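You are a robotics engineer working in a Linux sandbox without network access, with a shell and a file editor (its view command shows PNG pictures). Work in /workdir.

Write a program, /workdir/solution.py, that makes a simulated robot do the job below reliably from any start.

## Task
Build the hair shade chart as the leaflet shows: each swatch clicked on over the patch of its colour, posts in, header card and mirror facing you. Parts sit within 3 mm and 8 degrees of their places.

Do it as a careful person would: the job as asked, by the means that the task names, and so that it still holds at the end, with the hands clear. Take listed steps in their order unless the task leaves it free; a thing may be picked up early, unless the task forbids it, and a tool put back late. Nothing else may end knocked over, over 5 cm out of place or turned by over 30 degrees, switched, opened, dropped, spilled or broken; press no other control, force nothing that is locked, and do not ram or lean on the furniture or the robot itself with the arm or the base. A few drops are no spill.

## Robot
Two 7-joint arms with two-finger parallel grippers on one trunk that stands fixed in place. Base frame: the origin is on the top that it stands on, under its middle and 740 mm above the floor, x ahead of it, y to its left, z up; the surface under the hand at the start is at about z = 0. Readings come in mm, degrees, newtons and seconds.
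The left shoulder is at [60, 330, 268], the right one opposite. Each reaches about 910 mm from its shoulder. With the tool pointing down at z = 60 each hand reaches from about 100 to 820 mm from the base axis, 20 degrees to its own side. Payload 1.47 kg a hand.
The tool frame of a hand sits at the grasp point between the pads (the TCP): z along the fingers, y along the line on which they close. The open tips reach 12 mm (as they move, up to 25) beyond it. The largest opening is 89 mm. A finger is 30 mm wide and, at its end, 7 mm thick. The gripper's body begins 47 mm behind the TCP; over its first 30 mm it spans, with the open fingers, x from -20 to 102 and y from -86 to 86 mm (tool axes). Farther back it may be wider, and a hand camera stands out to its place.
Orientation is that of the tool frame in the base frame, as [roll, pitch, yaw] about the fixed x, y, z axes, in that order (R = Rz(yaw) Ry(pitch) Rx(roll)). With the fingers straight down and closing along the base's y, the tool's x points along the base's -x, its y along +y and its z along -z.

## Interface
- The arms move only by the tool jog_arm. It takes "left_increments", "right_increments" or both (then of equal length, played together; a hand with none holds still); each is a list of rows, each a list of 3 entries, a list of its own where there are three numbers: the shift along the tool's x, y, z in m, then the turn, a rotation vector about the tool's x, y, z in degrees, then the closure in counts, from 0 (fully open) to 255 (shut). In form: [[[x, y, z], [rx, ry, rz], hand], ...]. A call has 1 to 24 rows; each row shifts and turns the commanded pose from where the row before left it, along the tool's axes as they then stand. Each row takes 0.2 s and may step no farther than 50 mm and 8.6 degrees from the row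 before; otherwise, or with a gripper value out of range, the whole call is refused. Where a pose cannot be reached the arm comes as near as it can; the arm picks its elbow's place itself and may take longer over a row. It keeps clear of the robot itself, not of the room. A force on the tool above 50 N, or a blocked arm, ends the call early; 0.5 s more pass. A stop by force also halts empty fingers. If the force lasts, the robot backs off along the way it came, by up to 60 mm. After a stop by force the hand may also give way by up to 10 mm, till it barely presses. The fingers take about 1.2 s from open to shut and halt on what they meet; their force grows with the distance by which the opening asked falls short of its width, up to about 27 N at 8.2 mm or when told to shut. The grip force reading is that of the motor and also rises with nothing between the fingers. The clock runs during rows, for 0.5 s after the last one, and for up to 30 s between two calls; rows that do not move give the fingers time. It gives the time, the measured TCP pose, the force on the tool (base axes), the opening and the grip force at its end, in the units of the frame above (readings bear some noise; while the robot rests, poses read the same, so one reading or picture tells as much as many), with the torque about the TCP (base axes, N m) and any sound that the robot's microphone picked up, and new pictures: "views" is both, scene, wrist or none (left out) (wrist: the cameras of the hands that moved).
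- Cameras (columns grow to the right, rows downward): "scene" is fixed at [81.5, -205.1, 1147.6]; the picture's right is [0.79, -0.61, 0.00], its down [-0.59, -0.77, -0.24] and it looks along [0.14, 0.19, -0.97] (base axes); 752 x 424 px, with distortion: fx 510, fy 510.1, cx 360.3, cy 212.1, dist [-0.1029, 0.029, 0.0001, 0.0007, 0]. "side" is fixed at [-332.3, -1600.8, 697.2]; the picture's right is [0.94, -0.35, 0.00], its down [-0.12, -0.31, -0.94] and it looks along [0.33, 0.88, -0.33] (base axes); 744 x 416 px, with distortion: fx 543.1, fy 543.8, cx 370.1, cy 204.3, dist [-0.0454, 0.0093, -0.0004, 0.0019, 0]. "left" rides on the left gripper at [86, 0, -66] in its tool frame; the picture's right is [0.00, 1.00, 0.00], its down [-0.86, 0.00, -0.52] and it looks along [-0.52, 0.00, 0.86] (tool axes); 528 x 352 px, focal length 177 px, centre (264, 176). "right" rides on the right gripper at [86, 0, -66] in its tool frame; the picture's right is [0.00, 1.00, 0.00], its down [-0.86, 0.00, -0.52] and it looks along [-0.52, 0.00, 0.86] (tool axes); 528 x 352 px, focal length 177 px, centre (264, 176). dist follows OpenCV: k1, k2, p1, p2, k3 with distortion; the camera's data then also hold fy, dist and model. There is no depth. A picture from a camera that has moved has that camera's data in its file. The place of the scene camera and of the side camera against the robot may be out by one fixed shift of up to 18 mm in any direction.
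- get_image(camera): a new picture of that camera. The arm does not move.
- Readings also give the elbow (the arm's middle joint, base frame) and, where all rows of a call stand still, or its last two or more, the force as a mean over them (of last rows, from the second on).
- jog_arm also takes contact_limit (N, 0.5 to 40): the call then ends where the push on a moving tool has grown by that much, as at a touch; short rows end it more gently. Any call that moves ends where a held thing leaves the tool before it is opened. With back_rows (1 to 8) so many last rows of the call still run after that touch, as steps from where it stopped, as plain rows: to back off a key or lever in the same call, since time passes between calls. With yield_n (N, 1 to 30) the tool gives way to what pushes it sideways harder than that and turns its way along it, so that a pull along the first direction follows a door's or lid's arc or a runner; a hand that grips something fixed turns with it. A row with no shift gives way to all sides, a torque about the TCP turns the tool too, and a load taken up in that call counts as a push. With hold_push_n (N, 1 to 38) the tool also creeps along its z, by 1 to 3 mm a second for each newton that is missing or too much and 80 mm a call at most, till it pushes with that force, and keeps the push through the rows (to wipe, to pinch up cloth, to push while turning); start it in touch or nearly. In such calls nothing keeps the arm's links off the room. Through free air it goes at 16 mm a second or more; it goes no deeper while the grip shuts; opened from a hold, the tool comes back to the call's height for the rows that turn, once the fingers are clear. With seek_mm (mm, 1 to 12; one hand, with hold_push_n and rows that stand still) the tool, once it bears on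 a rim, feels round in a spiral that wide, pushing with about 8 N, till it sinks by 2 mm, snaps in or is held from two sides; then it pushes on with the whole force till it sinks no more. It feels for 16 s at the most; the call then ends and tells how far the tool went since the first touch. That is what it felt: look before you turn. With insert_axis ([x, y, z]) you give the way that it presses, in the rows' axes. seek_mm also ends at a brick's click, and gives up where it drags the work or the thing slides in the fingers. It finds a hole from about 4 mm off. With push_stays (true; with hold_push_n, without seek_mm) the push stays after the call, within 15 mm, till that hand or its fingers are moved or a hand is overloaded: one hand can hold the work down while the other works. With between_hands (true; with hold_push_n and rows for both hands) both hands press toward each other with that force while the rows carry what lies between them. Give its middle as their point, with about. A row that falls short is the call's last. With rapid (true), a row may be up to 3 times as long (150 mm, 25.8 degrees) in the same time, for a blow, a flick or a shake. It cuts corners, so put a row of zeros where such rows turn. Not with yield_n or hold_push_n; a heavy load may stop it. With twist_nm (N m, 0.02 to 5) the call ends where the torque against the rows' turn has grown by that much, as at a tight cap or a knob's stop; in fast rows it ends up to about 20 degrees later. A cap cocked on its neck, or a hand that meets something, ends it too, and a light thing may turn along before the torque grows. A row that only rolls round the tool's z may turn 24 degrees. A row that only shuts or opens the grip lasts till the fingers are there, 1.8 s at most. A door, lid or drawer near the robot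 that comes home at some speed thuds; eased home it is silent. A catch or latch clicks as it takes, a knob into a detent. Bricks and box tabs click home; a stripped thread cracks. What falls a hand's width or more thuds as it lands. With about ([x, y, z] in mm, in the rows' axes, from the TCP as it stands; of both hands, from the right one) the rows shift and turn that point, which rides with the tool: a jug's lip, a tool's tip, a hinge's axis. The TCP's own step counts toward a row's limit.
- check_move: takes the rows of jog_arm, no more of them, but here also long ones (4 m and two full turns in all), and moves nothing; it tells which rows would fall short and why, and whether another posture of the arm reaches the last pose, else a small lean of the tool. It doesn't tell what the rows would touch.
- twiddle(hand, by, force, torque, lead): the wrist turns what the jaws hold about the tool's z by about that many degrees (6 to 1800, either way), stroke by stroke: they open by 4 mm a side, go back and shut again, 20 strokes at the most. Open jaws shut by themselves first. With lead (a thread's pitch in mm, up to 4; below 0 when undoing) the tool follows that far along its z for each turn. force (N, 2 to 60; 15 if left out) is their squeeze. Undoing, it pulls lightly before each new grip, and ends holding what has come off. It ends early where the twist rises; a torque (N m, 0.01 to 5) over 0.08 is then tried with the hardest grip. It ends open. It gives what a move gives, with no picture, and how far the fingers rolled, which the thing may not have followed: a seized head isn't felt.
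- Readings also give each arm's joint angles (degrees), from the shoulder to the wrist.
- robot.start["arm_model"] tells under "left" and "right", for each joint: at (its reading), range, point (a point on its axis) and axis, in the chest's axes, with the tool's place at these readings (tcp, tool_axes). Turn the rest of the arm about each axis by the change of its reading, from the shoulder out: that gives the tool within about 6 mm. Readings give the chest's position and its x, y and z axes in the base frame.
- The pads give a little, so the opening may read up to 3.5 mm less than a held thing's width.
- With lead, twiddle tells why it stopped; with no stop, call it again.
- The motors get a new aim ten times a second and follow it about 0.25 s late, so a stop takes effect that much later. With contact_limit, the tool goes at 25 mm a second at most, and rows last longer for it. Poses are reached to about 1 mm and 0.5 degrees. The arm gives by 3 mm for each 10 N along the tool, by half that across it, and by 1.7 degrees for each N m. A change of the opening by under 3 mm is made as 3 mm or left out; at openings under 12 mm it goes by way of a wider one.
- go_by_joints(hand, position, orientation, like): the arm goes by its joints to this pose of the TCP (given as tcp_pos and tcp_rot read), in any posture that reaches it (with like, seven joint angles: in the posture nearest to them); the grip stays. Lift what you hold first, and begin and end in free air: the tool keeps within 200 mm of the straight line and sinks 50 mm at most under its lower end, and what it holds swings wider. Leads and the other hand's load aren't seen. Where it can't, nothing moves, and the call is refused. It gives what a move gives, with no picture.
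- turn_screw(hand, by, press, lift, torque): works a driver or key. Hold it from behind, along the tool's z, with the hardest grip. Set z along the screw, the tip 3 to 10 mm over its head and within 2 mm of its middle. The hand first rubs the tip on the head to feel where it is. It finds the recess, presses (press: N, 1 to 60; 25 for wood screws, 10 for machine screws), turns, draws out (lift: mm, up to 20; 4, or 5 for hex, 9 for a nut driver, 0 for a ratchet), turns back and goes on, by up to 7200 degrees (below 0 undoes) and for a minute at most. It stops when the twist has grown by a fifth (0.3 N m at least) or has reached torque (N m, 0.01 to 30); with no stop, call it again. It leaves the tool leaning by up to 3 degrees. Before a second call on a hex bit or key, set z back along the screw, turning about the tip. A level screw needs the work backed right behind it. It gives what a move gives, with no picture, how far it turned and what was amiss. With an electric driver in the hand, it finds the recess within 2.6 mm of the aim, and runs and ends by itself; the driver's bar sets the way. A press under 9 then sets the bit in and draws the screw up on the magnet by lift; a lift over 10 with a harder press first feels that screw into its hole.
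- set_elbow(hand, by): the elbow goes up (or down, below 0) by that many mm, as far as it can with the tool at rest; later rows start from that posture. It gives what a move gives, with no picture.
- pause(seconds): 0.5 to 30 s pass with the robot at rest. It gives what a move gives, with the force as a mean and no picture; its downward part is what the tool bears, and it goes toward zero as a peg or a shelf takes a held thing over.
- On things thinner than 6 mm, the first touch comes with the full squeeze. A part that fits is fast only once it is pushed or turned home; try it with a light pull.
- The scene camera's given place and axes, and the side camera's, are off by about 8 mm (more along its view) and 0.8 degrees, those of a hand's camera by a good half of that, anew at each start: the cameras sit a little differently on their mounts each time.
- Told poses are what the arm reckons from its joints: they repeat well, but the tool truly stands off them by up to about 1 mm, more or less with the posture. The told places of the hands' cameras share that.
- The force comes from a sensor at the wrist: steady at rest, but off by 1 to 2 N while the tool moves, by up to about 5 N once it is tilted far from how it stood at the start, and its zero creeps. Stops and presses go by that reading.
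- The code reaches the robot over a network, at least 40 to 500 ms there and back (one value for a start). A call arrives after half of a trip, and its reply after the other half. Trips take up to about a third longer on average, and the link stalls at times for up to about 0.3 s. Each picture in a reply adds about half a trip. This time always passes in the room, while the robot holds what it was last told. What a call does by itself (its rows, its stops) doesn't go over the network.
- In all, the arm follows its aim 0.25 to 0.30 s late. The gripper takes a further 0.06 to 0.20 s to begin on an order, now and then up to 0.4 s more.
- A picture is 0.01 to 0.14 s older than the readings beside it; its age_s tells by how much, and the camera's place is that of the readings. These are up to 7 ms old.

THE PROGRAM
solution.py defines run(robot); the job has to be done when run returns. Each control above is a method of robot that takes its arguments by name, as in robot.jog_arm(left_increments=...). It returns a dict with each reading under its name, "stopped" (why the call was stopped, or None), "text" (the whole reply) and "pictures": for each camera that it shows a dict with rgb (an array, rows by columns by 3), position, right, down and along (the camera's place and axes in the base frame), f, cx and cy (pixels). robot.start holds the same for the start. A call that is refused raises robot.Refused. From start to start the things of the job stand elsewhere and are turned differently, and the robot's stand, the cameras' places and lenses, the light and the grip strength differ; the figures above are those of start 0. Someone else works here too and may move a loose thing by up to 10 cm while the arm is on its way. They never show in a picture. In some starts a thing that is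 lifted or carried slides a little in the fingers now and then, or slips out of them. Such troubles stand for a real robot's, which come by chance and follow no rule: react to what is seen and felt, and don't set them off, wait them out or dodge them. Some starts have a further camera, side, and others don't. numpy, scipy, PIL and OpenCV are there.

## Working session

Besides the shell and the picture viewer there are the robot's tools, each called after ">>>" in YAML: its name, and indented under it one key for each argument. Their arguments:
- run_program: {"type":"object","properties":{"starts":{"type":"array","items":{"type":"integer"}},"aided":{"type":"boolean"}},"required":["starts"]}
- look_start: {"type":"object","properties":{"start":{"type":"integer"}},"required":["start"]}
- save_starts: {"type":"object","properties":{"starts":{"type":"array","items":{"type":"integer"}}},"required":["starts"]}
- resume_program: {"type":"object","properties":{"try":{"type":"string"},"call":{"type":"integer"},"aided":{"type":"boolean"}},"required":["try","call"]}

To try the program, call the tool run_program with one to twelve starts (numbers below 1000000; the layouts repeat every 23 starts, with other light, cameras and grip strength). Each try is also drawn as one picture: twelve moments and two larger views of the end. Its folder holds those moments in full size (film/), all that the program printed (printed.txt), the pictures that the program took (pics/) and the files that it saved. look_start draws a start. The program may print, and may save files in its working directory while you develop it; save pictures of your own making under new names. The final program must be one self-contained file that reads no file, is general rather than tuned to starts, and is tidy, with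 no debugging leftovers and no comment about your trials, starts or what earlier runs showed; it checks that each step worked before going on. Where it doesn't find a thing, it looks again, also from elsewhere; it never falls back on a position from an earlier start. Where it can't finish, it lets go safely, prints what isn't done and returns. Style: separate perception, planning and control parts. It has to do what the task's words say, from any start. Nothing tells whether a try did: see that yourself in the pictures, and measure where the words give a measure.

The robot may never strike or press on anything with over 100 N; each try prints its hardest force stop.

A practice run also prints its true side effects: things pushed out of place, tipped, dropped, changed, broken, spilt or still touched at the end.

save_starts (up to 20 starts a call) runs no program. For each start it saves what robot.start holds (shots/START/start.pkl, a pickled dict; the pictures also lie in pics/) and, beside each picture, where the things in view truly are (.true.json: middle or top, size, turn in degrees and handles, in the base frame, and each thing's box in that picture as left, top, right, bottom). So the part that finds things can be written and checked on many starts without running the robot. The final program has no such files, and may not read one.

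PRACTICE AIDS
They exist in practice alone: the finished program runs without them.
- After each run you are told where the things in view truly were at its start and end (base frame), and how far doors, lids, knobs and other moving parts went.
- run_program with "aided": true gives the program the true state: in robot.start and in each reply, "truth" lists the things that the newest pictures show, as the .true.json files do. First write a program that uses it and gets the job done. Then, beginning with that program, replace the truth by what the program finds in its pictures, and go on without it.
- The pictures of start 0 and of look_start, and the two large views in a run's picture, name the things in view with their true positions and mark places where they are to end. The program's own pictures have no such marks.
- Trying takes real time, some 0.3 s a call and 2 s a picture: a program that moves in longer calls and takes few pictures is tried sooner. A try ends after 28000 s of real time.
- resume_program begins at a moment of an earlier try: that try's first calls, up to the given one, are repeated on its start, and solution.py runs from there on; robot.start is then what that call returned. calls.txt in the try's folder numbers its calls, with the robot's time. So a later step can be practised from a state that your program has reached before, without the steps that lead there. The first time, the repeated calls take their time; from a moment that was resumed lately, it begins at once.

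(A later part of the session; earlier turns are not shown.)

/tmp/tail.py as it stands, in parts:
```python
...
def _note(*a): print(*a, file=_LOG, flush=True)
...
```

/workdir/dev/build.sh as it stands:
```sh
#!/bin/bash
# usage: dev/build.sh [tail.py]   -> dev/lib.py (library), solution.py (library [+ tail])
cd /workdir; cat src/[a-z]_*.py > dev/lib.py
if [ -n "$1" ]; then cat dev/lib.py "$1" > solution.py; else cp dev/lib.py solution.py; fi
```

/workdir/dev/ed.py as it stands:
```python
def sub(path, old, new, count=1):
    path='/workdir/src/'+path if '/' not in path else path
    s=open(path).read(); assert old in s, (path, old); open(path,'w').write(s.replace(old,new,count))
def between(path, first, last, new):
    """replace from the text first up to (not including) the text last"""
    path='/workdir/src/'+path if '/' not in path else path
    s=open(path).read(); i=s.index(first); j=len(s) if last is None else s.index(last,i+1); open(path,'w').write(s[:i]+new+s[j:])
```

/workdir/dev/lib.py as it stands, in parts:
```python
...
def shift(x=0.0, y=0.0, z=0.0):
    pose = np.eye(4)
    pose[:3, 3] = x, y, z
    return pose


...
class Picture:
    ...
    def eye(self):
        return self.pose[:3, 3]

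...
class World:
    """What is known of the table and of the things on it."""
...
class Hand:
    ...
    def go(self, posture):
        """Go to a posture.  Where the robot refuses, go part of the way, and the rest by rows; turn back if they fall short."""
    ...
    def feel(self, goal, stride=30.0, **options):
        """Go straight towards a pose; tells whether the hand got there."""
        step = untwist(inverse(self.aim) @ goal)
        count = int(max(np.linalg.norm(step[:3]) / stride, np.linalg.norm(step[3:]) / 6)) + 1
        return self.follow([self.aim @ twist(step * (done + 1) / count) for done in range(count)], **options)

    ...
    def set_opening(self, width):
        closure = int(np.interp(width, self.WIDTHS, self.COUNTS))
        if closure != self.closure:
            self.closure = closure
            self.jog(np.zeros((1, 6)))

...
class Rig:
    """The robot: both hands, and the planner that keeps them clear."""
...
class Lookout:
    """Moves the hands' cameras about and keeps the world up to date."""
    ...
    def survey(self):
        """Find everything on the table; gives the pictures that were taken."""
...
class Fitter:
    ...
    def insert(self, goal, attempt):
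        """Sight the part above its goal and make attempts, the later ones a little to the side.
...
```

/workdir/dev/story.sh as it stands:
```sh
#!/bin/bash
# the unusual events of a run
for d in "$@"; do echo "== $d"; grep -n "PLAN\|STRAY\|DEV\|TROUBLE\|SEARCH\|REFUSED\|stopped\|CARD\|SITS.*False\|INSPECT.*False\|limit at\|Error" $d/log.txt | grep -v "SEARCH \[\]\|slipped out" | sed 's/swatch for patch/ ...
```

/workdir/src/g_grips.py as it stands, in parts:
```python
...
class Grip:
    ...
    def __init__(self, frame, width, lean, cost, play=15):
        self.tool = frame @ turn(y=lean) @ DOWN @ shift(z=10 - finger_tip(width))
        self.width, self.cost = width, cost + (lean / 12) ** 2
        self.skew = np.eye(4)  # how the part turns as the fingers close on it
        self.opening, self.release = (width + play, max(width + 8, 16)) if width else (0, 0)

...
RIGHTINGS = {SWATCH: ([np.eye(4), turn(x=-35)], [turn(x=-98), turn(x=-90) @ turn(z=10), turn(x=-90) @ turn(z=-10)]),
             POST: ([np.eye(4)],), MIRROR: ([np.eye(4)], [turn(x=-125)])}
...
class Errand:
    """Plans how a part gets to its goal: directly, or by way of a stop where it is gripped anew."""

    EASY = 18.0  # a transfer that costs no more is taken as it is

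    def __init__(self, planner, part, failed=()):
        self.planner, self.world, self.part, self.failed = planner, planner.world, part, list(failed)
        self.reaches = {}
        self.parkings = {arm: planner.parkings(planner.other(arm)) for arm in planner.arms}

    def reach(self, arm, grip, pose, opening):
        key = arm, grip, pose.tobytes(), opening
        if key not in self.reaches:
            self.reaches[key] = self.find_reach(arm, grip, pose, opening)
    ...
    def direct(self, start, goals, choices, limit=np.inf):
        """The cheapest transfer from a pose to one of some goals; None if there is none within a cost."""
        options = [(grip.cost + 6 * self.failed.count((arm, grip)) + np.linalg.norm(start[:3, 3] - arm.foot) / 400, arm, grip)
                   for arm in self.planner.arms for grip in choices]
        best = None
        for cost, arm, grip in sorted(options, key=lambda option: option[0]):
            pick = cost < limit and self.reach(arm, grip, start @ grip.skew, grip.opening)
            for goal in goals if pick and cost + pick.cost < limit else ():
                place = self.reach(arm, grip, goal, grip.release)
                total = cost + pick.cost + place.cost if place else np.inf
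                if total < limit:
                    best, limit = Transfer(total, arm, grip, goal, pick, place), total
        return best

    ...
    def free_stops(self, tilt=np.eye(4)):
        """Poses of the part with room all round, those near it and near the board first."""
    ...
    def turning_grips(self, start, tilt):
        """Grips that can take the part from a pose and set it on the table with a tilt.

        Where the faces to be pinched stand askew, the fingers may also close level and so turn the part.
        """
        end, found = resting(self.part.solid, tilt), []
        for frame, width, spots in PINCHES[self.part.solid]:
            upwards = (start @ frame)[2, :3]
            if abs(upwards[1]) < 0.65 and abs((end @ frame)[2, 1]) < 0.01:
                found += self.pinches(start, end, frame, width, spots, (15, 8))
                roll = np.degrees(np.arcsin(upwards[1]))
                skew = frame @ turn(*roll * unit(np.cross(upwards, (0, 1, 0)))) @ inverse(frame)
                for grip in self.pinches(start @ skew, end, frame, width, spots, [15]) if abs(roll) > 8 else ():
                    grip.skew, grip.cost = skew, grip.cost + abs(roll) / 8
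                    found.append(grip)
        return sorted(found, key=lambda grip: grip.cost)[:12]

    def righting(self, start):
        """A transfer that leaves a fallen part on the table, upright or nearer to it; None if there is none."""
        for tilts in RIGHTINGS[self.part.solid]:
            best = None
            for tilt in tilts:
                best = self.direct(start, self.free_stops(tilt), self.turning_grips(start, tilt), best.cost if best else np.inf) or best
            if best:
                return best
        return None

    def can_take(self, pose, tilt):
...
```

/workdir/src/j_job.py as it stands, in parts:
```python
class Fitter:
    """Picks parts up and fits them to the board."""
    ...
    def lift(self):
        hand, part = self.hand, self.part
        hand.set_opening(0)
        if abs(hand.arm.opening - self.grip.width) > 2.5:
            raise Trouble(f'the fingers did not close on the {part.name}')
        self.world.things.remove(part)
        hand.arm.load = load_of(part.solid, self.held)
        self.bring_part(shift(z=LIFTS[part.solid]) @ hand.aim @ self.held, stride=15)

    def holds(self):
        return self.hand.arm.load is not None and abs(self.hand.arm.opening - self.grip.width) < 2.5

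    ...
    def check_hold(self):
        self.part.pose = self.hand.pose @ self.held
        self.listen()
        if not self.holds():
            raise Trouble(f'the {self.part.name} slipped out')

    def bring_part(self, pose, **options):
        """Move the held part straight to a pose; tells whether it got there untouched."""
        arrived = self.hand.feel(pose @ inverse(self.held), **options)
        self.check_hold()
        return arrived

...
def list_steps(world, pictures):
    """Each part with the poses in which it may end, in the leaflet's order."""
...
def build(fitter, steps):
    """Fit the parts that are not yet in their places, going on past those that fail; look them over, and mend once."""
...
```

```bash
cd /workdir && python3 - <<'E'
import sys; sys.path.insert(0,'dev')
from ed import *
sub('src/g_grips.py','''        for tilts in RIGHTINGS[self.part.solid]:
            best = None
            for tilt in tilts:
                best = self.direct(start, self.free_stops(tilt), self.turning_grips(start, tilt), best.cost if best else np.inf) or best
            if best:
                return best
        return None
''','''        best = None
        for tilts in RIGHTINGS[self.part.solid]:
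            for tilt in tilts:
                limit = best.cost if best else np.inf
                best = self.direct(start, self.free_stops(tilt), self.turning_grips(start, tilt), limit) or best
            if best and best.cost < self.RISKY:
                break
        return best
''')
sub('src/g_grips.py','''    EASY = 18.0  # a transfer that costs no more is taken as it is
''','''    EASY = 18.0  # a transfer that costs no more is taken as it is
    RISKY = 75.0  # one that costs more is a last resort
''')
E
dev/build.sh dev/tail_log.py; W=160 dev/story.sh runs/033_start101 | grep -v SEARCH | sed -n 1,60p
```

```text
== runs/033_start101
50:CARD [417.1 458.8   3.9] h-90.0 t1.3
207:DEV DROP sw 5 1 1 [232.  243.3  69.8] h-90.2 t0.1
225:STRAY sw 5 [232.  236.3  22.1] h-102.1 t25.9 [-0.44, -0.03, 0.9] 0.62 TRUE-EST [ 0.6 -1.3  1.2] 1.1
236:STRAY sw 5 [233.2 237.3  23.7] h-100.5 t35.8 [-0.58, 0.03, 0.81] 0.66 TRUE-EST [ 0.  -1.1  1.6] -0.5
268:STRAY sw 5 [233.2 236.2  24.1] h-100.9 t28.4 [-0.47, 0.05, 0.88] 0.76 TRUE-EST [-0.  -1.4  1.2] -0.1
283:STRAY sw 5 [233.5 237.1  24.1] h-99.6 t31.7 [-0.52, 0.05, 0.85] 0.67 TRUE-EST [-0.2 -1.4  1.5] -1.4
284:PLAN sw 5 [233.5 237.1  24.1] h-99.6 t31.7 right grip 26 lean 31 3 SKEW c12.5 -> [104.7  96.7   0.1] h-99.6 t0.0
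294:TROUBLE the fingers did not close on the sw 5
311:STRAY sw 5 [232.7 236.2  25.3] h-101.2 t26.8 [-0.45, 0.01, 0.89] 0.63 TRUE-EST [ 0.2 -0.1 -1. ] 0.2
322:STRAY sw 5 [233.9 236.4  23.1] h-101.1 t26.7 [-0.44, 0.07, 0.89] 0.66 TRUE-EST [-0.6 -1.1  2.5] 0.1
354:STRAY sw 5 [232.9 237.   24.4] h-94.6 t29.6 [-0.49, 0.06, 0.87] 0.79 TRUE-EST [0.3 1.6 1.2] -6.4
369:STRAY sw 5 [233.1 236.9  24.3] h-94.0 t28.9 [-0.48, 0.07, 0.88] 0.7 TRUE-EST [0.2 1.7 1.5] -7.0
370:PLAN sw 5 [233.1 236.9  24.3] h-94.0 t28.9 right grip 26 lean 28 4 SKEW c11.4 -> [105.   99.1   0. ] h-94.0 t0.0
380:TROUBLE the fingers did not close on the sw 5
397:STRAY sw 5 [228.8 238.8  25.1] h-100.7 t37.0 [-0.58, -0.17, 0.8] 0.64 TRUE-EST [ 1.4 -0.  -4.4] 4.7
408:STRAY sw 5 [231.5 238.3  22.1] h-95.7 t28.0 [-0.47, -0.02, 0.88] 0.65 TRUE-EST [ 0.2 -1.4  1.5] -0.3
442:STRAY sw 5 [231.8 236.5  23.9] h-94.9 t28.1 [-0.47, -0.02, 0.88] 0.78 TRUE-EST [-0.2  0.9 -0.2] -1.1
457:STRAY sw 5 [232.3 237.3  25.1] h-89.0 t30.2 [-0.5, 0.07, 0.86] 0.7 TRUE-EST [-0.2  1.5  0.9] -7.0
458:PLAN sw 5 [232.3 237.3  25.1] h-89.0 t30.2 right grip 26 lean 33 24 SKEW c14.1 -> [301.3 390.5   7.5] h-134.0 t35.0
469:TROUBLE the fingers did not close on the sw 5
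486:STRAY sw 5 [233.5 239.1  25.2] h-87.5 t39.9 [-0.64, 0.09, 0.77] 0.66 TRUE-EST [-0.3 -1.   2. ] -2.5
497:STRAY sw 5 [233.6 236.4  24.2] h-88.6 t23.8 [-0.38, 0.12, 0.91] 0.67 TRUE-EST [-0.2 -0.7  2.6] -1.4
530:STRAY sw 5 [232.3 237.5  24.1] h-90.2 t29.0 [-0.48, 0.02, 0.87] 0.78 TRUE-EST [ 0.4 -0.5  0.4] 0.2
545:STRAY sw 5 [232.9 238.6  24.7] h-81.7 t32.8 [-0.53, 0.1, 0.84] 0.71 TRUE-EST [-0.2  1.3  2.2] -8.3
546:PLAN sw 5 [232.9 238.6  24.7] h-81.7 t32.8 right grip 26 lean 35 8 SKEW c15.1 -> [104.8 104.4   0.1] h-81.7 t0.0
556:TROUBLE the fingers did not close on the sw 5
573:STRAY sw 5 [233.1 237.7  24. ] h-83.5 t25.2 [-0.43, 0.03, 0.9] 0.74 TRUE-EST [ 0.1 -0.4  0.5] 0.5
584:STRAY sw 5 [233.  237.7  23.5] h-83.4 t24.6 [-0.42, 0.01, 0.91] 0.82 TRUE-EST [-0.  -0.3  0.6] 0.4
585:PLAN sw 5 [233.  237.7  23.5] h-83.4 t24.6 right grip 26 lean 28 20 SKEW c11.4 -> [281.3 389.1   7.5] h141.6 t35.0
595:TROUBLE the fingers did not close on the sw 5
612:STRAY sw 5 [233.1 239.4  23.8] h-81.1 t29.9 [-0.49, 0.07, 0.87] 0.68 TRUE-EST [ 0.2 -1.1  2.2] -0.9
623:STRAY sw 5 [233.2 238.8  23.5] h-82.0 t27.2 [-0.45, 0.06, 0.89] 0.7 TRUE-EST [ 0.2 -1.1  2. ] 0.0
624:PLAN sw 5 [233.2 238.8  23.5] h-82.0 t27.2 right grip 26 lean 26 4 TAIL c18.4 -> [104.8 104.2   0.1] h-82.0 t0.0
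648:TROUBLE there is no clear way for the right arm
660:STRAY sw 5 [105.1 104.4   0. ] h-81.9 t0.0 [0.0, 0.0, 1.0] 0.82 TRUE-EST [0.1 0.1 0. ] -0.1
687:PLAN sw 6 [216.7 300.    0. ] h-142.1 t0.0 right grip 0 lean 14 14 DRAG c3.2 -> [216.7 380.    0. ] h-142.1 t0.0
707:STRAY sw 6 [217.1 300.5   0. ] h-141.4 t0.0 [0.0, 0.0, 1.0] 0.64 TRUE-EST [ 0.2 -0.7  0. ] -0.6
708:PLAN sw 6 [217.1 300.5   0. ] h-141.4 t0.0 right grip 0 lean 14 14 DRAG c3.2 -> [217.1 380.5   0. ] h-141.4 t0.0
734:STRAY sw 6 [218.  370.1   0. ] h-143.0 t0.0 [0.0, 0.0, 1.0] 0.82 TRUE-EST [0.8 0.3 0. ] 0.0
781:DEV DROP sw 7 0.54 12 [348.9 256.2  66.3] h23.3 t0.1
800:STRAY sw 7 [367.7 311.8  45.3] h80.8 t77.0 [-0.97, 0.07, -0.22] 0.47 TRUE-EST [22.2  5.1 -3.6] 21.2
811:STRAY sw 7 [371.5 314.7  31.5] h-30.9 t89.6 [-1.0, 0.01, 0.01] 0.45 TRUE-EST [14.7  7.9  6.6] -47.1
849:STRAY sw 7 [369.5 293.2  28.3] h70.6 t88.1 [0.8, -0.59, -0.03] 0.62 TRUE-EST [13.7 26.5 -4.6] 31.4
861:STRAY sw 7 [375.8 307.1  12.3] h172.0 t88.8 [-1.0, -0.01, 0.02] 0.48 TRUE-EST [  5.3 -24.   25.3] -70.0
862:TROUBLE the sw 7 is lost
867:REFUSED it found no way there; nothing moved [ 156.2 -391.   618.7] (array([ 18. , -13.5,  -2.7,  89.7,  -6.4,  83.9, -57.8]), array([-35.5, -62.6,  -8. , 1
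869:REFUSED it found no way there; nothing moved [ 156.2 -391.   618.7] (array([ -7.6, -37.9,  -5.8,  94.9,   2.6,  95.4, -38.8]), array([-35.5, -62.6,  -8. , 1
920:DEV DROP post 1 1 [386.5 255.2  58.3] h-90.1 t0.0
939:STRAY post [397.7 198.8  35.7] h46.7 t74.8 [0.02, 0.96, -0.26] 0.92 TRUE-EST [ 0.6 -0.6 -0.1] 0.3
949:STRAY post [397.6 198.8  35.5] h46.7 t74.7 [0.01, 0.96, -0.26] 0.91 TRUE-EST [ 0.8 -0.5  0.2] 0.3
950:PLAN post [397.6 198.8  35.5] h46.7 t74.7 left grip 20 lean 15 3 TAIL c26.8 -> [252.8 436.4  15.6] h46.7 t86.0
977:STRAY post [252.7 437.1  16.4] h47.3 t85.5 [-0.02, 1.0, -0.08] 0.93 TRUE-EST [ 0.2  0.1 -0.3] -0.3
987:STRAY post [252.9 437.1  16. ] h46.7 t85.9 [0.01, 1.0, -0.07] 0.93 TRUE-EST [ 0.3  0.4 -0.4] 0.3
988:PLAN post [252.9 437.1  16. ] h46.7 t85.9 left grip 20 lean 33 61 TAIL c30.9 -> [530.6 370.8   0. ] h1.7 t0.0
1017:STRAY post [530.7 369.7   0. ] h179.6 t0.0 [0.0, 0.0, 1.0] 0.96 TRUE-EST [0.3 0.3 0. ] 1.4
1082:PLAN header card [417.1 458.8   3.9] h-90.0 t1.3 left grip 5 lean 1 0  c0.9 -> [386.7 140.6  41.5] h-90.0 t0.0
1138:DEV DROP mirror 1 1 [258.8  29.3  57.9] h-90.0 t0.1
1157:STRAY mirror [287.1  34.4  17.8] h-147.4 t0.7 [-0.01, 0.0, 1.0] 0.7 TRUE-EST [ 0.5 -0.7  0.2] 0.4
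1167:STRAY mirror [286.6  34.4  17.6] h-146.5 t0.2 [-0.0, 0.0, 1.0] 0.7 TRUE-EST [ 0.6 -0.9  0.4] -0.5
```

```bash
cd /workdir && grep -B1 "did not close" runs/033_start101/log.txt | cut -c1-150; grep -h -A14 "PLAN.*SKEW" runs/0*/log.txt | grep "PLAN\|did not close\|met something" | cut -c1-140
```

```text
  #218 572s jo r [232.3 232.3  52.7] F [ 0.1  0.4 -0.2] T [-0.07, 0.03, 0.0] w 30.8    
TROUBLE the fingers did not close on the swatch for patch 5
--
  #284 774s jo r [231.9 232.5  51.6] F [ 0.4  0.5 -0.3] T [-0.09, 0.04, 0.0] w 31.1    
TROUBLE the fingers did not close on the swatch for patch 5
--
  #353 988s jo r [226.4 233.4  51.8] F [ 0.5  0.6 -0.5] T [-0.11, 0.01, -0.04] w 30.8    
TROUBLE the fingers did not close on the swatch for patch 5
--
  #420 1185s jo r [227.2 233.2  53.4] F [0.3 0.6 1.8] T [-0.1, 0.02, -0.03] w 30.8    
TROUBLE the fingers did not close on the swatch for patch 5
--
  #444 1263s jo r [228.5 233.7  49.2] F [ 0.4  0.7 -0.7] T [-0.13, -0.02, -0.04] w 31.1    
TROUBLE the fingers did not close on the swatch for patch 5
PLAN swatch for patch 5 [233.5 237.1  24.1] h-99.6 t31.7 right grip 26 lean 31 3 SKEW cost 12.5 = g11.1 p0.0 q0.0 -> [104.7  96.7   0.1] h-9
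TROUBLE the fingers did not close on the swatch for patch 5
PLAN swatch for patch 5 [233.1 236.9  24.3] h-94.0 t28.9 right grip 26 lean 28 4 SKEW cost 11.4 = g10.0 p0.0 q0.0 -> [105.   99.1   0. ] h-9
TROUBLE the fingers did not close on the swatch for patch 5
PLAN swatch for patch 5 [232.3 237.3  25.1] h-89.0 t30.2 right grip 26 lean 33 24 SKEW cost 14.1 = g12.6 p0.0 q0.0 -> [301.3 390.5   7.5] h-
TROUBLE the fingers did not close on the swatch for patch 5
PLAN swatch for patch 5 [232.9 238.6  24.7] h-81.7 t32.8 right grip 26 lean 35 8 SKEW cost 15.1 = g13.6 p0.0 q0.0 -> [104.8 104.4   0.1] h-8
TROUBLE the fingers did not close on the swatch for patch 5
PLAN swatch for patch 5 [233.  237.7  23.5] h-83.4 t24.6 right grip 26 lean 28 20 SKEW cost 11.4 = g9.9 p0.0 q0.0 -> [281.3 389.1   7.5] h14
TROUBLE the fingers did not close on the swatch for patch 5
PLAN swatch for patch 7 [221.3 133.9  23.3] h-47.9 t25.4 right grip 26 lean 25 0 SKEW cost 13.3 = g12.1 p0.0 q0.0 -> [105.8 102.7   0.1] h-4
TROUBLE the fingers did not close on the swatch for patch 7
PLAN swatch for patch 7 [223.7 133.   23.5] h-48.8 t31.8 right grip 26 lean 31 3 SKEW cost 15.3 = g13.3 p0.8 q0.0 -> [106.1 102.5   0.1] h-4
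TROUBLE the fingers did not close on the swatch for patch 7
PLAN swatch for patch 7 [223.8 132.8  23.6] h-49.5 t30.1 right grip 26 lean 33 20 SKEW cost 18.2 = g14.7 p2.2 q0.0 -> [102.5  85.2   7.5] h-
TROUBLE the fingers did not close on the swatch for patch 7
PLAN swatch for patch 7 [224.5 133.3  23.3] h-47.1 t25.6 right grip 26 lean 25 0 SKEW cost 15.4 = g13.1 p1.0 q0.0 -> [105.6 103.    0.1] h-4
TROUBLE the fingers did not close on the swatch for patch 7
PLAN swatch for patch 7 [226.5 132.5  23.2] h-46.1 t30.2 right grip 26 lean 33 20 SKEW cost 19.0 = g17.0 p0.8 q0.0 -> [102.5  86.    7.5] h-
TROUBLE the fingers did not close on the swatch for patch 7
PLAN swatch for patch 7 [226.9 133.5  23.2] h-45.9 t24.1 right grip 26 lean 34 11 SKEW cost 19.1 = g16.4 p1.5 q0.0 -> [218.3 -83.3   7.5] h-
TROUBLE the fingers did not close on the swatch for patch 7
PLAN mirror [ 311.8 -118.5   28.8] h146.5 t87.0 left grip 58 lean 36 60 SKEW cost 46.9 = g32.9 p12.6 q0.0 -> [ 289.1 -240.9    0. ] h146.5 t
TROUBLE the fingers did not close on the mirror
PLAN swatch for patch 6 [356.9 177.3  35.1] h-53.0 t21.6 left grip 26 lean 16 14 SKEW cost 19.2 = g11.7 p6.7 q0.0 -> [358.4 339.4   0.1] h-1
```

```bash
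cd /workdir && python3 - <<'E'
import sys; sys.path.insert(0,'dev')
from ed import *
sub('src/g_grips.py','''        self.skew = np.eye(4)  # how the part turns as the fingers close on it
''','''        self.skew = np.eye(4)  # how the part may turn as the fingers close on it
        self.tolerance = 2.5  # how far from the width they may come to rest
''')
sub('src/g_grips.py','''        Where the faces to be pinched stand askew, the fingers may also close level and so turn the part.
''','''        Where the faces to be pinched stand askew, the fingers may also close level.  They
        then turn the part, or hold it by its edges, so that it rights itself when let go.
''')
sub('src/g_grips.py','''                    grip.skew, grip.cost = skew, grip.cost + abs(roll) / 8
''','''                    grip.skew, grip.cost, grip.tolerance = skew, grip.cost + abs(roll) / 8, 2.5 + abs(roll) / 5
                    grip.release += 7
''')
sub('src/j_job.py','if abs(hand.arm.opening - self.grip.width) > 2.5:','if abs(hand.arm.opening - self.grip.width) > self.grip.tolerance:')
sub('src/j_job.py','abs(self.hand.arm.opening - self.grip.width) < 2.5','self.hand.arm.opening > 0.6 * self.grip.width')
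E
grep -n "holds()" src/*.py; cat > dev/tail_roll.py <<'E'


# ---- dev: drop the first swatches just above their pegs, a little to the side, and fit them from there
def _run(robot):
    world = World(); rig = Rig(robot, world); lookout = Lookout(rig, world); fitter = Fitter(rig, world, lookout)
    steps = list_steps(world, lookout.survey()); chance = np.random.default_rng(int(abs(robot.start['left_tcp_pos'][0]) * 10))
    insert, seen = Fitter.insert, []
    def drop(self, goal, attempt):
        if self.part in seen: return insert(self, goal, attempt)
        seen.append(self.part)
        self.bring_part(shift(z=chance.uniform(14, 45)) @ goal @ shift(chance.choice((-9, 9)), chance.uniform(-4, 4)))
        self.hand.set_opening(40); self.hand.set_opening(40); self.hand.feel(shift(z=50) @ self.hand.aim); self.hand.set_opening(0)
        _note('DEV DROP', self.part.name); self.check_hold()
    Fitter.insert = drop
    build(fitter, [steps[k] for k in (0, 1, 4, 5)]); print([part.fitted for part, _ in steps])
E
cat dev/tail_log.py dev/tail_roll.py > /tmp/tail.py; dev/build.sh /tmp/tail.py
```

```text
src/j_job.py:53:        if not self.holds():
```

>>> run_program:
  starts: [101,102,106,111]

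```text
start 101: the program ran to its end; ended at 1245 s after 483 calls; force stops 0; side effects: none; picture: runs/035_start101/film.png
truly, at the start (base frame, mm): grooved post middle [217.0, -306.0, 52.0], turned -143.0 degrees; grooved post middle [480.0, -218.0, 52.0], turned -173.0 degrees; header card middle [415.0, 460.0, 47.0], turned -90.0 degrees; small mirror middle [380.0, -314.0, 47.0], turned -38.0 degrees; black hair swatch middle [116.0, 109.0, 9.0], turned 169.0 degrees; brown hair swatch middle [294.0, 405.0, 9.0], turned -29.0 degrees; gold hair swatch middle [270.0, -77.0, 9.0], turned -66.0 degrees; silver hair swatch middle [182.0, 488.0, 9.0], turned -153.0 degrees; purple hair swatch middle [333.0, -151.0, 9.0], turned 97.0 degrees; red hair swatch middle [202.0, 319.0, 9.0], turned -142.0 degrees; orange hair swatch middle [331.0, 574.0, 9.0], turned 155.0 degrees; pink hair swatch middle [121.0, -154.0, 9.0], turned 6.0 degrees; sealed tint gloves carton middle [630.0, -400.0, 45.0], turned -82.0 degrees; leaflet middle [582.0, 37.0, 133.0], turned -97.0 degrees; sealed cotton pads carton middle [630.0, -680.0, 45.0], turned -89.0 degrees
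truly, at the end (base frame, mm): grooved post middle [217.0, -306.0, 52.0], turned -143.0 degrees; grooved post middle [480.0, -218.0, 52.0], turned -173.0 degrees; header card middle [415.0, 460.0, 47.0], turned -90.0 degrees; small mirror middle [380.0, -314.0, 47.0], turned -38.0 degrees; black hair swatch middle [300.0, 240.0, 27.0], turned -90.0 degrees; brown hair swatch middle [300.0, 186.0, 27.0], turned -90.0 degrees; gold hair swatch middle [270.0, -77.0, 9.0], turned -66.0 degrees; silver hair swatch middle [182.0, 488.0, 9.0], turned -153.0 degrees; purple hair swatch middle [208.0, 240.0, 27.0], turned -90.0 degrees; red hair swatch middle [208.0, 186.0, 27.0], turned -90.0 degrees; orange hair swatch middle [331.0, 574.0, 9.0], turned 155.0 degrees; pink hair swatch middle [121.0, -154.0, 9.0], turned 6.0 degrees
Trouble: the swatch for patch 6 is lost.
[True, True, False, False, True, True, False, False, False, False, False, False]

start 102: the program ran to its end; ended at 822 s after 344 calls; force stops 0; side effects: none; picture: runs/035_start102/film.png
truly, at the start (base frame, mm): grooved post middle [452.0, -371.0, 52.0], turned -144.0 degrees; grooved post middle [258.0, -303.0, 52.0], turned 36.0 degrees; header card middle [465.0, 360.0, 47.0], turned -90.0 degrees; small mirror middle [434.0, -268.0, 47.0], turned -144.0 degrees; black hair swatch middle [150.0, -142.0, 9.0], turned -13.0 degrees; brown hair swatch middle [373.0, 298.0, 9.0], turned 63.0 degrees; gold hair swatch middle [69.0, -224.0, 9.0], turned -27.0 degrees; silver hair swatch middle [275.0, 216.0, 9.0], turned -110.0 degrees; purple hair swatch middle [264.0, -400.0, 9.0], turned -10.0 degrees; red hair swatch middle [376.0, 422.0, 9.0], turned -12.0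 degrees; orange hair swatch middle [431.0, 445.0, 9.0], turned 7.0 degrees; pink hair swatch middle [502.0, -82.0, 9.0], turned -174.0 degrees; sealed tint gloves carton middle [680.0, -500.0, 45.0], turned -82.0 degrees; leaflet middle [657.0, 54.0, 133.0], turned -89.0 degrees
truly, at the end (base frame, mm): grooved post middle [452.0, -371.0, 52.0], turned -144.0 degrees; grooved post middle [258.0, -303.0, 52.0], turned 36.0 degrees; header card middle [465.0, 360.0, 47.0], turned -90.0 degrees; small mirror middle [434.0, -268.0, 47.0], turned -144.0 degrees; black hair swatch middle [350.0, 140.0, 27.0], turned -90.0 degrees; brown hair swatch middle [350.0, 86.0, 27.0], turned -90.0 degrees; gold hair swatch middle [69.0, -224.0, 9.0], turned -27.0 degrees; silver hair swatch middle [275.0, 216.0, 9.0], turned -110.0 degrees; purple hair swatch middle [259.0, 140.0, 27.0], turned -89.0 degrees; red hair swatch middle [258.0, 86.0, 27.0], turned -90.0 degrees; orange hair swatch middle [431.0, 445.0, 9.0], turned 7.0 degrees; pink hair swatch middle [502.0, -82.0, 9.0], turned -174.0 degrees; leaflet middle [657.0, 54.0, 133.0], turned -89.0 degrees
[True, True, False, False, True, True, False, False, False, False, False, False]

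start 106: the program ran to its end; ended at 752 s after 337 calls; force stops 0; side effects: none; picture: runs/035_start106/film.png
truly, at the start (base frame, mm): grooved post middle [479.0, -119.0, 52.0], turned -180.0 degrees; grooved post middle [438.0, -173.0, 52.0], turned 16.0 degrees; header card middle [465.0, 410.0, 47.0], turned -90.0 degrees; small mirror middle [390.0, -345.0, 47.0], turned 117.0 degrees; black hair swatch middle [328.0, -123.0, 9.0], turned -60.0 degrees; brown hair swatch middle [120.0, 150.0, 9.0], turned 9.0 degrees; gold hair swatch middle [348.0, -444.0, 9.0], turned 27.0 degrees; silver hair swatch middle [283.0, 492.0, 9.0], turned -82.0 degrees; purple hair swatch middle [146.0, -84.0, 9.0], turned -7.0 degrees; red hair swatch middle [154.0, 248.0, 9.0], turned -136.0 degrees; orange hair swatch middle [311.0, 415.0, 9.0], turned -29.0 degrees; pink hair swatch middle [378.0, -245.0, 9.0], turned -77.0 degrees; leaflet middle [641.0, 26.0, 133.0], turned -83.0 degrees; sealed tint gloves carton middle [680.0, -450.0, 45.0], turned -82.0 degrees; sealed cotton pads carton middle [680.0, -730.0, 45.0], turned -89.0 degrees
truly, at the end (base frame, mm): grooved post middle [479.0, -119.0, 52.0], turned -180.0 degrees; grooved post middle [438.0, -173.0, 52.0], turned 16.0 degrees; header card middle [465.0, 410.0, 47.0], turned -90.0 degrees; small mirror middle [390.0, -345.0, 47.0], turned 117.0 degrees; black hair swatch middle [350.0, 190.0, 27.0], turned -89.0 degrees; brown hair swatch middle [350.0, 136.0, 27.0], turned -90.0 degrees; gold hair swatch middle [348.0, -444.0, 9.0], turned 27.0 degrees; silver hair swatch middle [283.0, 492.0, 9.0], turned -82.0 degrees; purple hair swatch middle [258.0, 190.0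, 27.0], turned -89.0 degrees; red hair swatch middle [258.0, 136.0, 27.0], turned -90.0 degrees; orange hair swatch middle [311.0, 415.0, 9.0], turned -29.0 degrees; pink hair swatch middle [378.0, -245.0, 9.0], turned -77.0 degrees; leaflet middle [641.0, 26.0, 133.0], turned -83.0 degrees
[True, True, False, False, True, True, False, False, False, False, False, False]

start 111: the program ran to its end; ended at 1455 s after 581 calls; force stops 0; side effects: none; picture: runs/035_start111/film.png
truly, at the start (base frame, mm): grooved post middle [196.0, -427.0, 52.0], turned -42.0 degrees; grooved post middle [503.0, -158.0, 52.0], turned 0.0 degrees; header card middle [465.0, 310.0, 47.0], turned -90.0 degrees; small mirror middle [354.0, -494.0, 47.0], turned -90.0 degrees; black hair swatch middle [63.0, -176.0, 9.0], turned -115.0 degrees; brown hair swatch middle [630.0, 249.0, 9.0], turned 178.0 degrees; gold hair swatch middle [286.0, -223.0, 9.0], turned -31.0 degrees; silver hair swatch middle [335.0, 210.0, 9.0], turned 2.0 degrees; purple hair swatch middle [579.0, -384.0, 9.0], turned -16.0 degrees; red hair swatch middle [391.0, 366.0, 9.0], turned -142.0 degrees; orange hair swatch middle [134.0, 120.0, 9.0], turned -67.0 degrees; pink hair swatch middle [365.0, -294.0, 9.0], turned 38.0 degrees; leaflet middle [648.0, -51.0, 133.0], turned -91.0 degrees; sealed tint gloves carton middle [680.0, -550.0, 45.0], turned -82.0 degrees
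truly, at the end (base frame, mm): grooved post middle [196.0, -427.0, 52.0], turned -42.0 degrees; grooved post middle [503.0, -158.0, 52.0], turned 0.0 degrees; header card middle [465.0, 310.0, 47.0], turned -90.0 degrees; small mirror middle [354.0, -494.0, 47.0], turned -90.0 degrees; black hair swatch middle [351.0, 90.0, 27.0], turned -90.0 degrees; brown hair swatch middle [350.0, 36.0, 27.0], turned -90.0 degrees; gold hair swatch middle [286.0, -223.0, 9.0], turned -31.0 degrees; silver hair swatch middle [335.0, 210.0, 9.0], turned 2.0 degrees; purple hair swatch middle [258.0, 90.0, 27.0], turned -90.0 degrees; red hair swatch middle [258.0, 36.0, 27.0], turned -90.0 degrees; orange hair swatch middle [134.0, 120.0, 9.0], turned -67.0 degrees; pink hair swatch middle [365.0, -294.0, 9.0], turned 38.0 degrees; leaflet middle [648.0, -51.0, 133.0], turned -91.0 degrees
[True, True, False, False, True, True, False, False, False, False, False, False]
```

```bash
cd /workdir && ls -la src dev runs | head -100 && wc -l src/*.py && cat dev/build.sh dev/story.sh dev/brief.sh
```

```text
dev:
total 452
drwxr-xr-x 7 agent agent   4096 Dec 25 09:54 .
drwxr-xr-x 9 agent agent   4096 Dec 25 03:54 ..
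-rw-r--r-- 1 agent agent   3964 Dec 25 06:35 ba.py
-rw-r--r-- 1 agent agent   1711 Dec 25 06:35 base0.py
-rw-r--r-- 1 agent agent    801 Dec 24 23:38 board.pkl
-rwxr-xr-x 1 agent agent    475 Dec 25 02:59 brief.sh
-rwxr-xr-x 1 agent agent    238 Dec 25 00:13 build.sh
-rw-r--r-- 1 agent agent    700 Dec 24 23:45 cal0.pkl
-rw-r--r-- 1 agent agent   1947 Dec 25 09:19 cases.py
-rw-r--r-- 1 agent agent   1156 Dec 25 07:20 drops.py
-rw-r--r-- 1 agent agent    495 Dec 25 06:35 ed.py
-rw-r--r-- 1 agent agent   1506 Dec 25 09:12 ends.py
-rw-r--r-- 1 agent agent   4504 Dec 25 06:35 ex.py
-rw-r--r-- 1 agent agent  12284 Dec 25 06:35 ex2.py
-rw-r--r-- 1 agent agent  12315 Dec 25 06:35 exbase.py
-rw-r--r-- 1 agent agent   1332 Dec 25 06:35 fake.py
-rw-r--r-- 1 agent agent   9048 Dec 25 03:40 fallen.pkl
-rw-r--r-- 1 agent agent   1077 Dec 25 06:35 geo.py
-rw-r--r-- 1 agent agent    119 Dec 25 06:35 judge.py
-rw-r--r-- 1 agent agent   1441 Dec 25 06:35 kin0.py
-rw-r--r-- 1 agent agent 113419 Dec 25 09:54 lib.py
-rw-r--r-- 1 agent agent   2198 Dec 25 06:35 m_arm.py
-rw-r--r-- 1 agent agent   1257 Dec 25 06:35 m_board.py
-rw-r--r-- 1 agent agent   1690 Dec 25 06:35 m_board2.py
-rw-r--r-- 1 agent agent    809 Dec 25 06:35 m_mast.py
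-rw-r--r-- 1 agent agent   1866 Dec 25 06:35 m_parts.py
-rw-r--r-- 1 agent agent   3795 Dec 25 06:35 m_parts2.py
-rw-r--r-- 1 agent agent   5600 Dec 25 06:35 m_parts3.py
-rw-r--r-- 1 agent agent    510 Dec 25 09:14 replan.py
-rw-r--r-- 1 agent agent    748 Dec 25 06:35 sheet.py
-rw-r--r-- 1 agent agent    329 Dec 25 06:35 show.py
drwxr-xr-x 2 agent agent   4096 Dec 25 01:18 src_bak1
drwxr-xr-x 2 agent agent   4096 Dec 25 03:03 src_bak2
drwxr-xr-x 2 agent agent   4096 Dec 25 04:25 src_bak3
drwxr-xr-x 2 agent agent   4096 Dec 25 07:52 src_bak4
drwxr-xr-x 2 agent agent   4096 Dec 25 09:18 src_bak5
-rwxr-xr-x 1 agent agent    464 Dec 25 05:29 story.sh
-rw-r--r-- 1 agent agent   1005 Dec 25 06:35 t1.py
-rw-r--r-- 1 agent agent   2728 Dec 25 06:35 t2.py
-rw-r--r-- 1 agent agent    951 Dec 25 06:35 t3.py
-rw-r--r-- 1 agent agent   1272 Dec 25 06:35 t4.py
-rw-r--r-- 1 agent agent   1369 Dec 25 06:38 t_cands.py
-rw-r--r-- 1 agent agent   1575 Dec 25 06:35 t_card.py
-rw-r--r-- 1 agent agent    600 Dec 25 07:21 t_dropcard.py
-rw-r--r-- 1 agent agent   1521 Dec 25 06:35 t_fallen.py
-rw-r--r-- 1 agent agent    639 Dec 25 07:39 t_leaf.py
-rw-r--r-- 1 agent agent    785 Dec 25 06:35 t_map.py
-rw-r--r-- 1 agent agent   1851 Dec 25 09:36 t_mirror.py
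-rw-r--r-- 1 agent agent   2138 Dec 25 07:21 t_mover.py
-rw-r--r-- 1 agent agent   3371 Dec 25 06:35 t_moves.py
-rw-r--r-- 1 agent agent   1062 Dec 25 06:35 t_none.py
-rw-r--r-- 1 agent agent    752 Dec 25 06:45 t_parts.py
-rw-r--r-- 1 agent agent   1971 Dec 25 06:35 t_plan.py
-rw-r--r-- 1 agent agent   1582 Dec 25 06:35 t_plan2.py
-rw-r--r-- 1 agent agent    950 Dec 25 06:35 t_probe.py
-rw-r--r-- 1 agent agent   1275 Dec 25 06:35 t_recover.py
-rw-r--r-- 1 agent agent    812 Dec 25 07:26 t_seat.py
-rw-r--r-- 1 agent agent   1407 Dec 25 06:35 t_self.py
-rw-r--r-- 1 agent agent    349 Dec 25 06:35 t_self2.py
-rw-r--r-- 1 agent agent   1213 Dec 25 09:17 t_sits.py
-rw-r--r-- 1 agent agent   1338 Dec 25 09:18 t_sits1.py
-rw-r--r-- 1 agent agent   1721 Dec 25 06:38 t_survey.py
-rw-r--r-- 1 agent agent   1248 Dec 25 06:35 t_table.py
-rw-r--r-- 1 agent agent    487 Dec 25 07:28 t_tg.py
-rw-r--r-- 1 agent agent    494 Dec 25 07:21 t_tight.py
-rw-r--r-- 1 agent agent   1770 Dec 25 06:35 t_wedge.py
-rw-r--r-- 1 agent agent   2867 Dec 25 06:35 t_why.py
-rw-r--r-- 1 agent agent   1756 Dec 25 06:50 tail_carddrop.py
-rw-r--r-- 1 agent agent   2513 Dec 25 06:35 tail_drop.py
-rw-r--r-- 1 agent agent   6193 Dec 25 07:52 tail_log.py
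-rw-r--r-- 1 agent agent    954 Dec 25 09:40 tail_mirror.py
-rw-r--r-- 1 agent agent    965 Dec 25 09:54 tail_roll.py
-rw-r--r-- 1 agent agent   1854 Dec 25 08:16 tail_slip.py
-rw-r--r-- 1 agent agent   2308 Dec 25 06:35 tail_survey.py
-rw-r--r-- 1 agent agent   2047 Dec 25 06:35 tail_x.py
-rw-r--r-- 1 agent agent   1454 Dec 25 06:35 tlib.py

runs:
total 536
drwxr-xr-x 134 agent agent 4096 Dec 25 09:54 .
drwxr-xr-x   9 agent agent 4096 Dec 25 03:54 ..
drwxr-xr-x   3 agent agent 4096 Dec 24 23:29 003_start8
drwxr-xr-x   4 agent agent 4096 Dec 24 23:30 004_start0
drwxr-xr-x   4 agent agent 4096 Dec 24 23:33 005_start0
drwxr-xr-x   4 agent agent 4096 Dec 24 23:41 006_start0
drwxr-xr-x   4 agent agent 4096 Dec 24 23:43 007_start0
drwxr-xr-x   4 agent agent 4096 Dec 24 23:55 008_start0
drwxr-xr-x   4 agent agent 4096 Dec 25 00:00 009_start0
drwxr-xr-x   4 agent agent 4096 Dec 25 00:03 010_start0
drwxr-xr-x   4 agent agent 4096 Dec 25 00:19 011_start0
drwxr-xr-x   4 agent agent 4096 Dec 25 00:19 011_start11
drwxr-xr-x   4 agent agent 4096 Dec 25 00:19 011_start12
drwxr-xr-x   4 agent agent 4096 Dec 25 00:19 011_start2
drwxr-xr-x   4 agent agent 4096 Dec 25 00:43 012_start0
drwxr-xr-x   3 agent agent 4096 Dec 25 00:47 013_start0
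drwxr-xr-x   4 agent agent 4096 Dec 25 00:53 014_start0
drwxr-xr-x   4 agent agent 4096 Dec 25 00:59 015_start0
drwxr-xr-x   4 agent agent 4096 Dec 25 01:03 015_start1
   174 src/a_head.py
    99 src/b_shapes.py
   151 src/c_picture.py
   141 src/c_search.py
   100 src/d_world.py
   226 src/d_xfind.py
   110 src/e_planning.py
   161 src/f_planner.py
   303 src/g_grips.py
   160 src/h_control.py
   225 src/i_lookout.py
   325 src/j_job.py
  2175 total
#!/bin/bash
# usage: dev/build.sh [tail.py]   -> dev/lib.py (library), solution.py (library [+ tail])
cd /workdir; cat src/[a-z]_*.py > dev/lib.py
if [ -n "$1" ]; then cat dev/lib.py "$1" > solution.py; else cp dev/lib.py solution.py; fi
#!/bin/bash
# the unusual events of a run
for d in "$@"; do echo "== $d"; grep -n "PLAN\|STRAY\|DEV\|TROUBLE\|SEARCH\|REFUSED\|stopped\|CARD\|SITS.*False\|INSPECT.*False\|limit at\|Error" $d/log.txt | grep -v "SEARCH \[\]\|slipped out" | sed 's/swatch for patch/sw/; s/ F \[.*\] w / w /; s/cost \([0-9.]*\) = [^>]*->/c\1 ->/' | cut -c1-${W:-150} | awk '/PLAN/ && !/DRAG|NONE|TAIL/ && / 0\. *\] h[-0-9.]* t0.0 (left|right).* (18\.|6\.) *\] h/ {next} {print}'; done
#!/bin/bash
# short view of logs: dev/brief.sh runs/015_*
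for d in "$@"; do echo "== $d: refused $(grep -c REFUSED $d/log.txt) drags $(grep -c DRAG $d/log.txt) two-cam $(grep -c 'in hand 2' $d/log.txt) $(grep cpu $d/log.txt | cut -c1-8)"; grep -n "TROUBLE\|NONE\|SITS.*False\|INSPECT.*False\|Error\|left the\|out of reach\|above 50\|blocked" $d/log.txt | grep -v "run_path\|raise \|REFUSED\|slipped out" | sed 's/ F \[.*\] w / w /' | cut -c1-${W:-150} | head -${N:-12}; done
```

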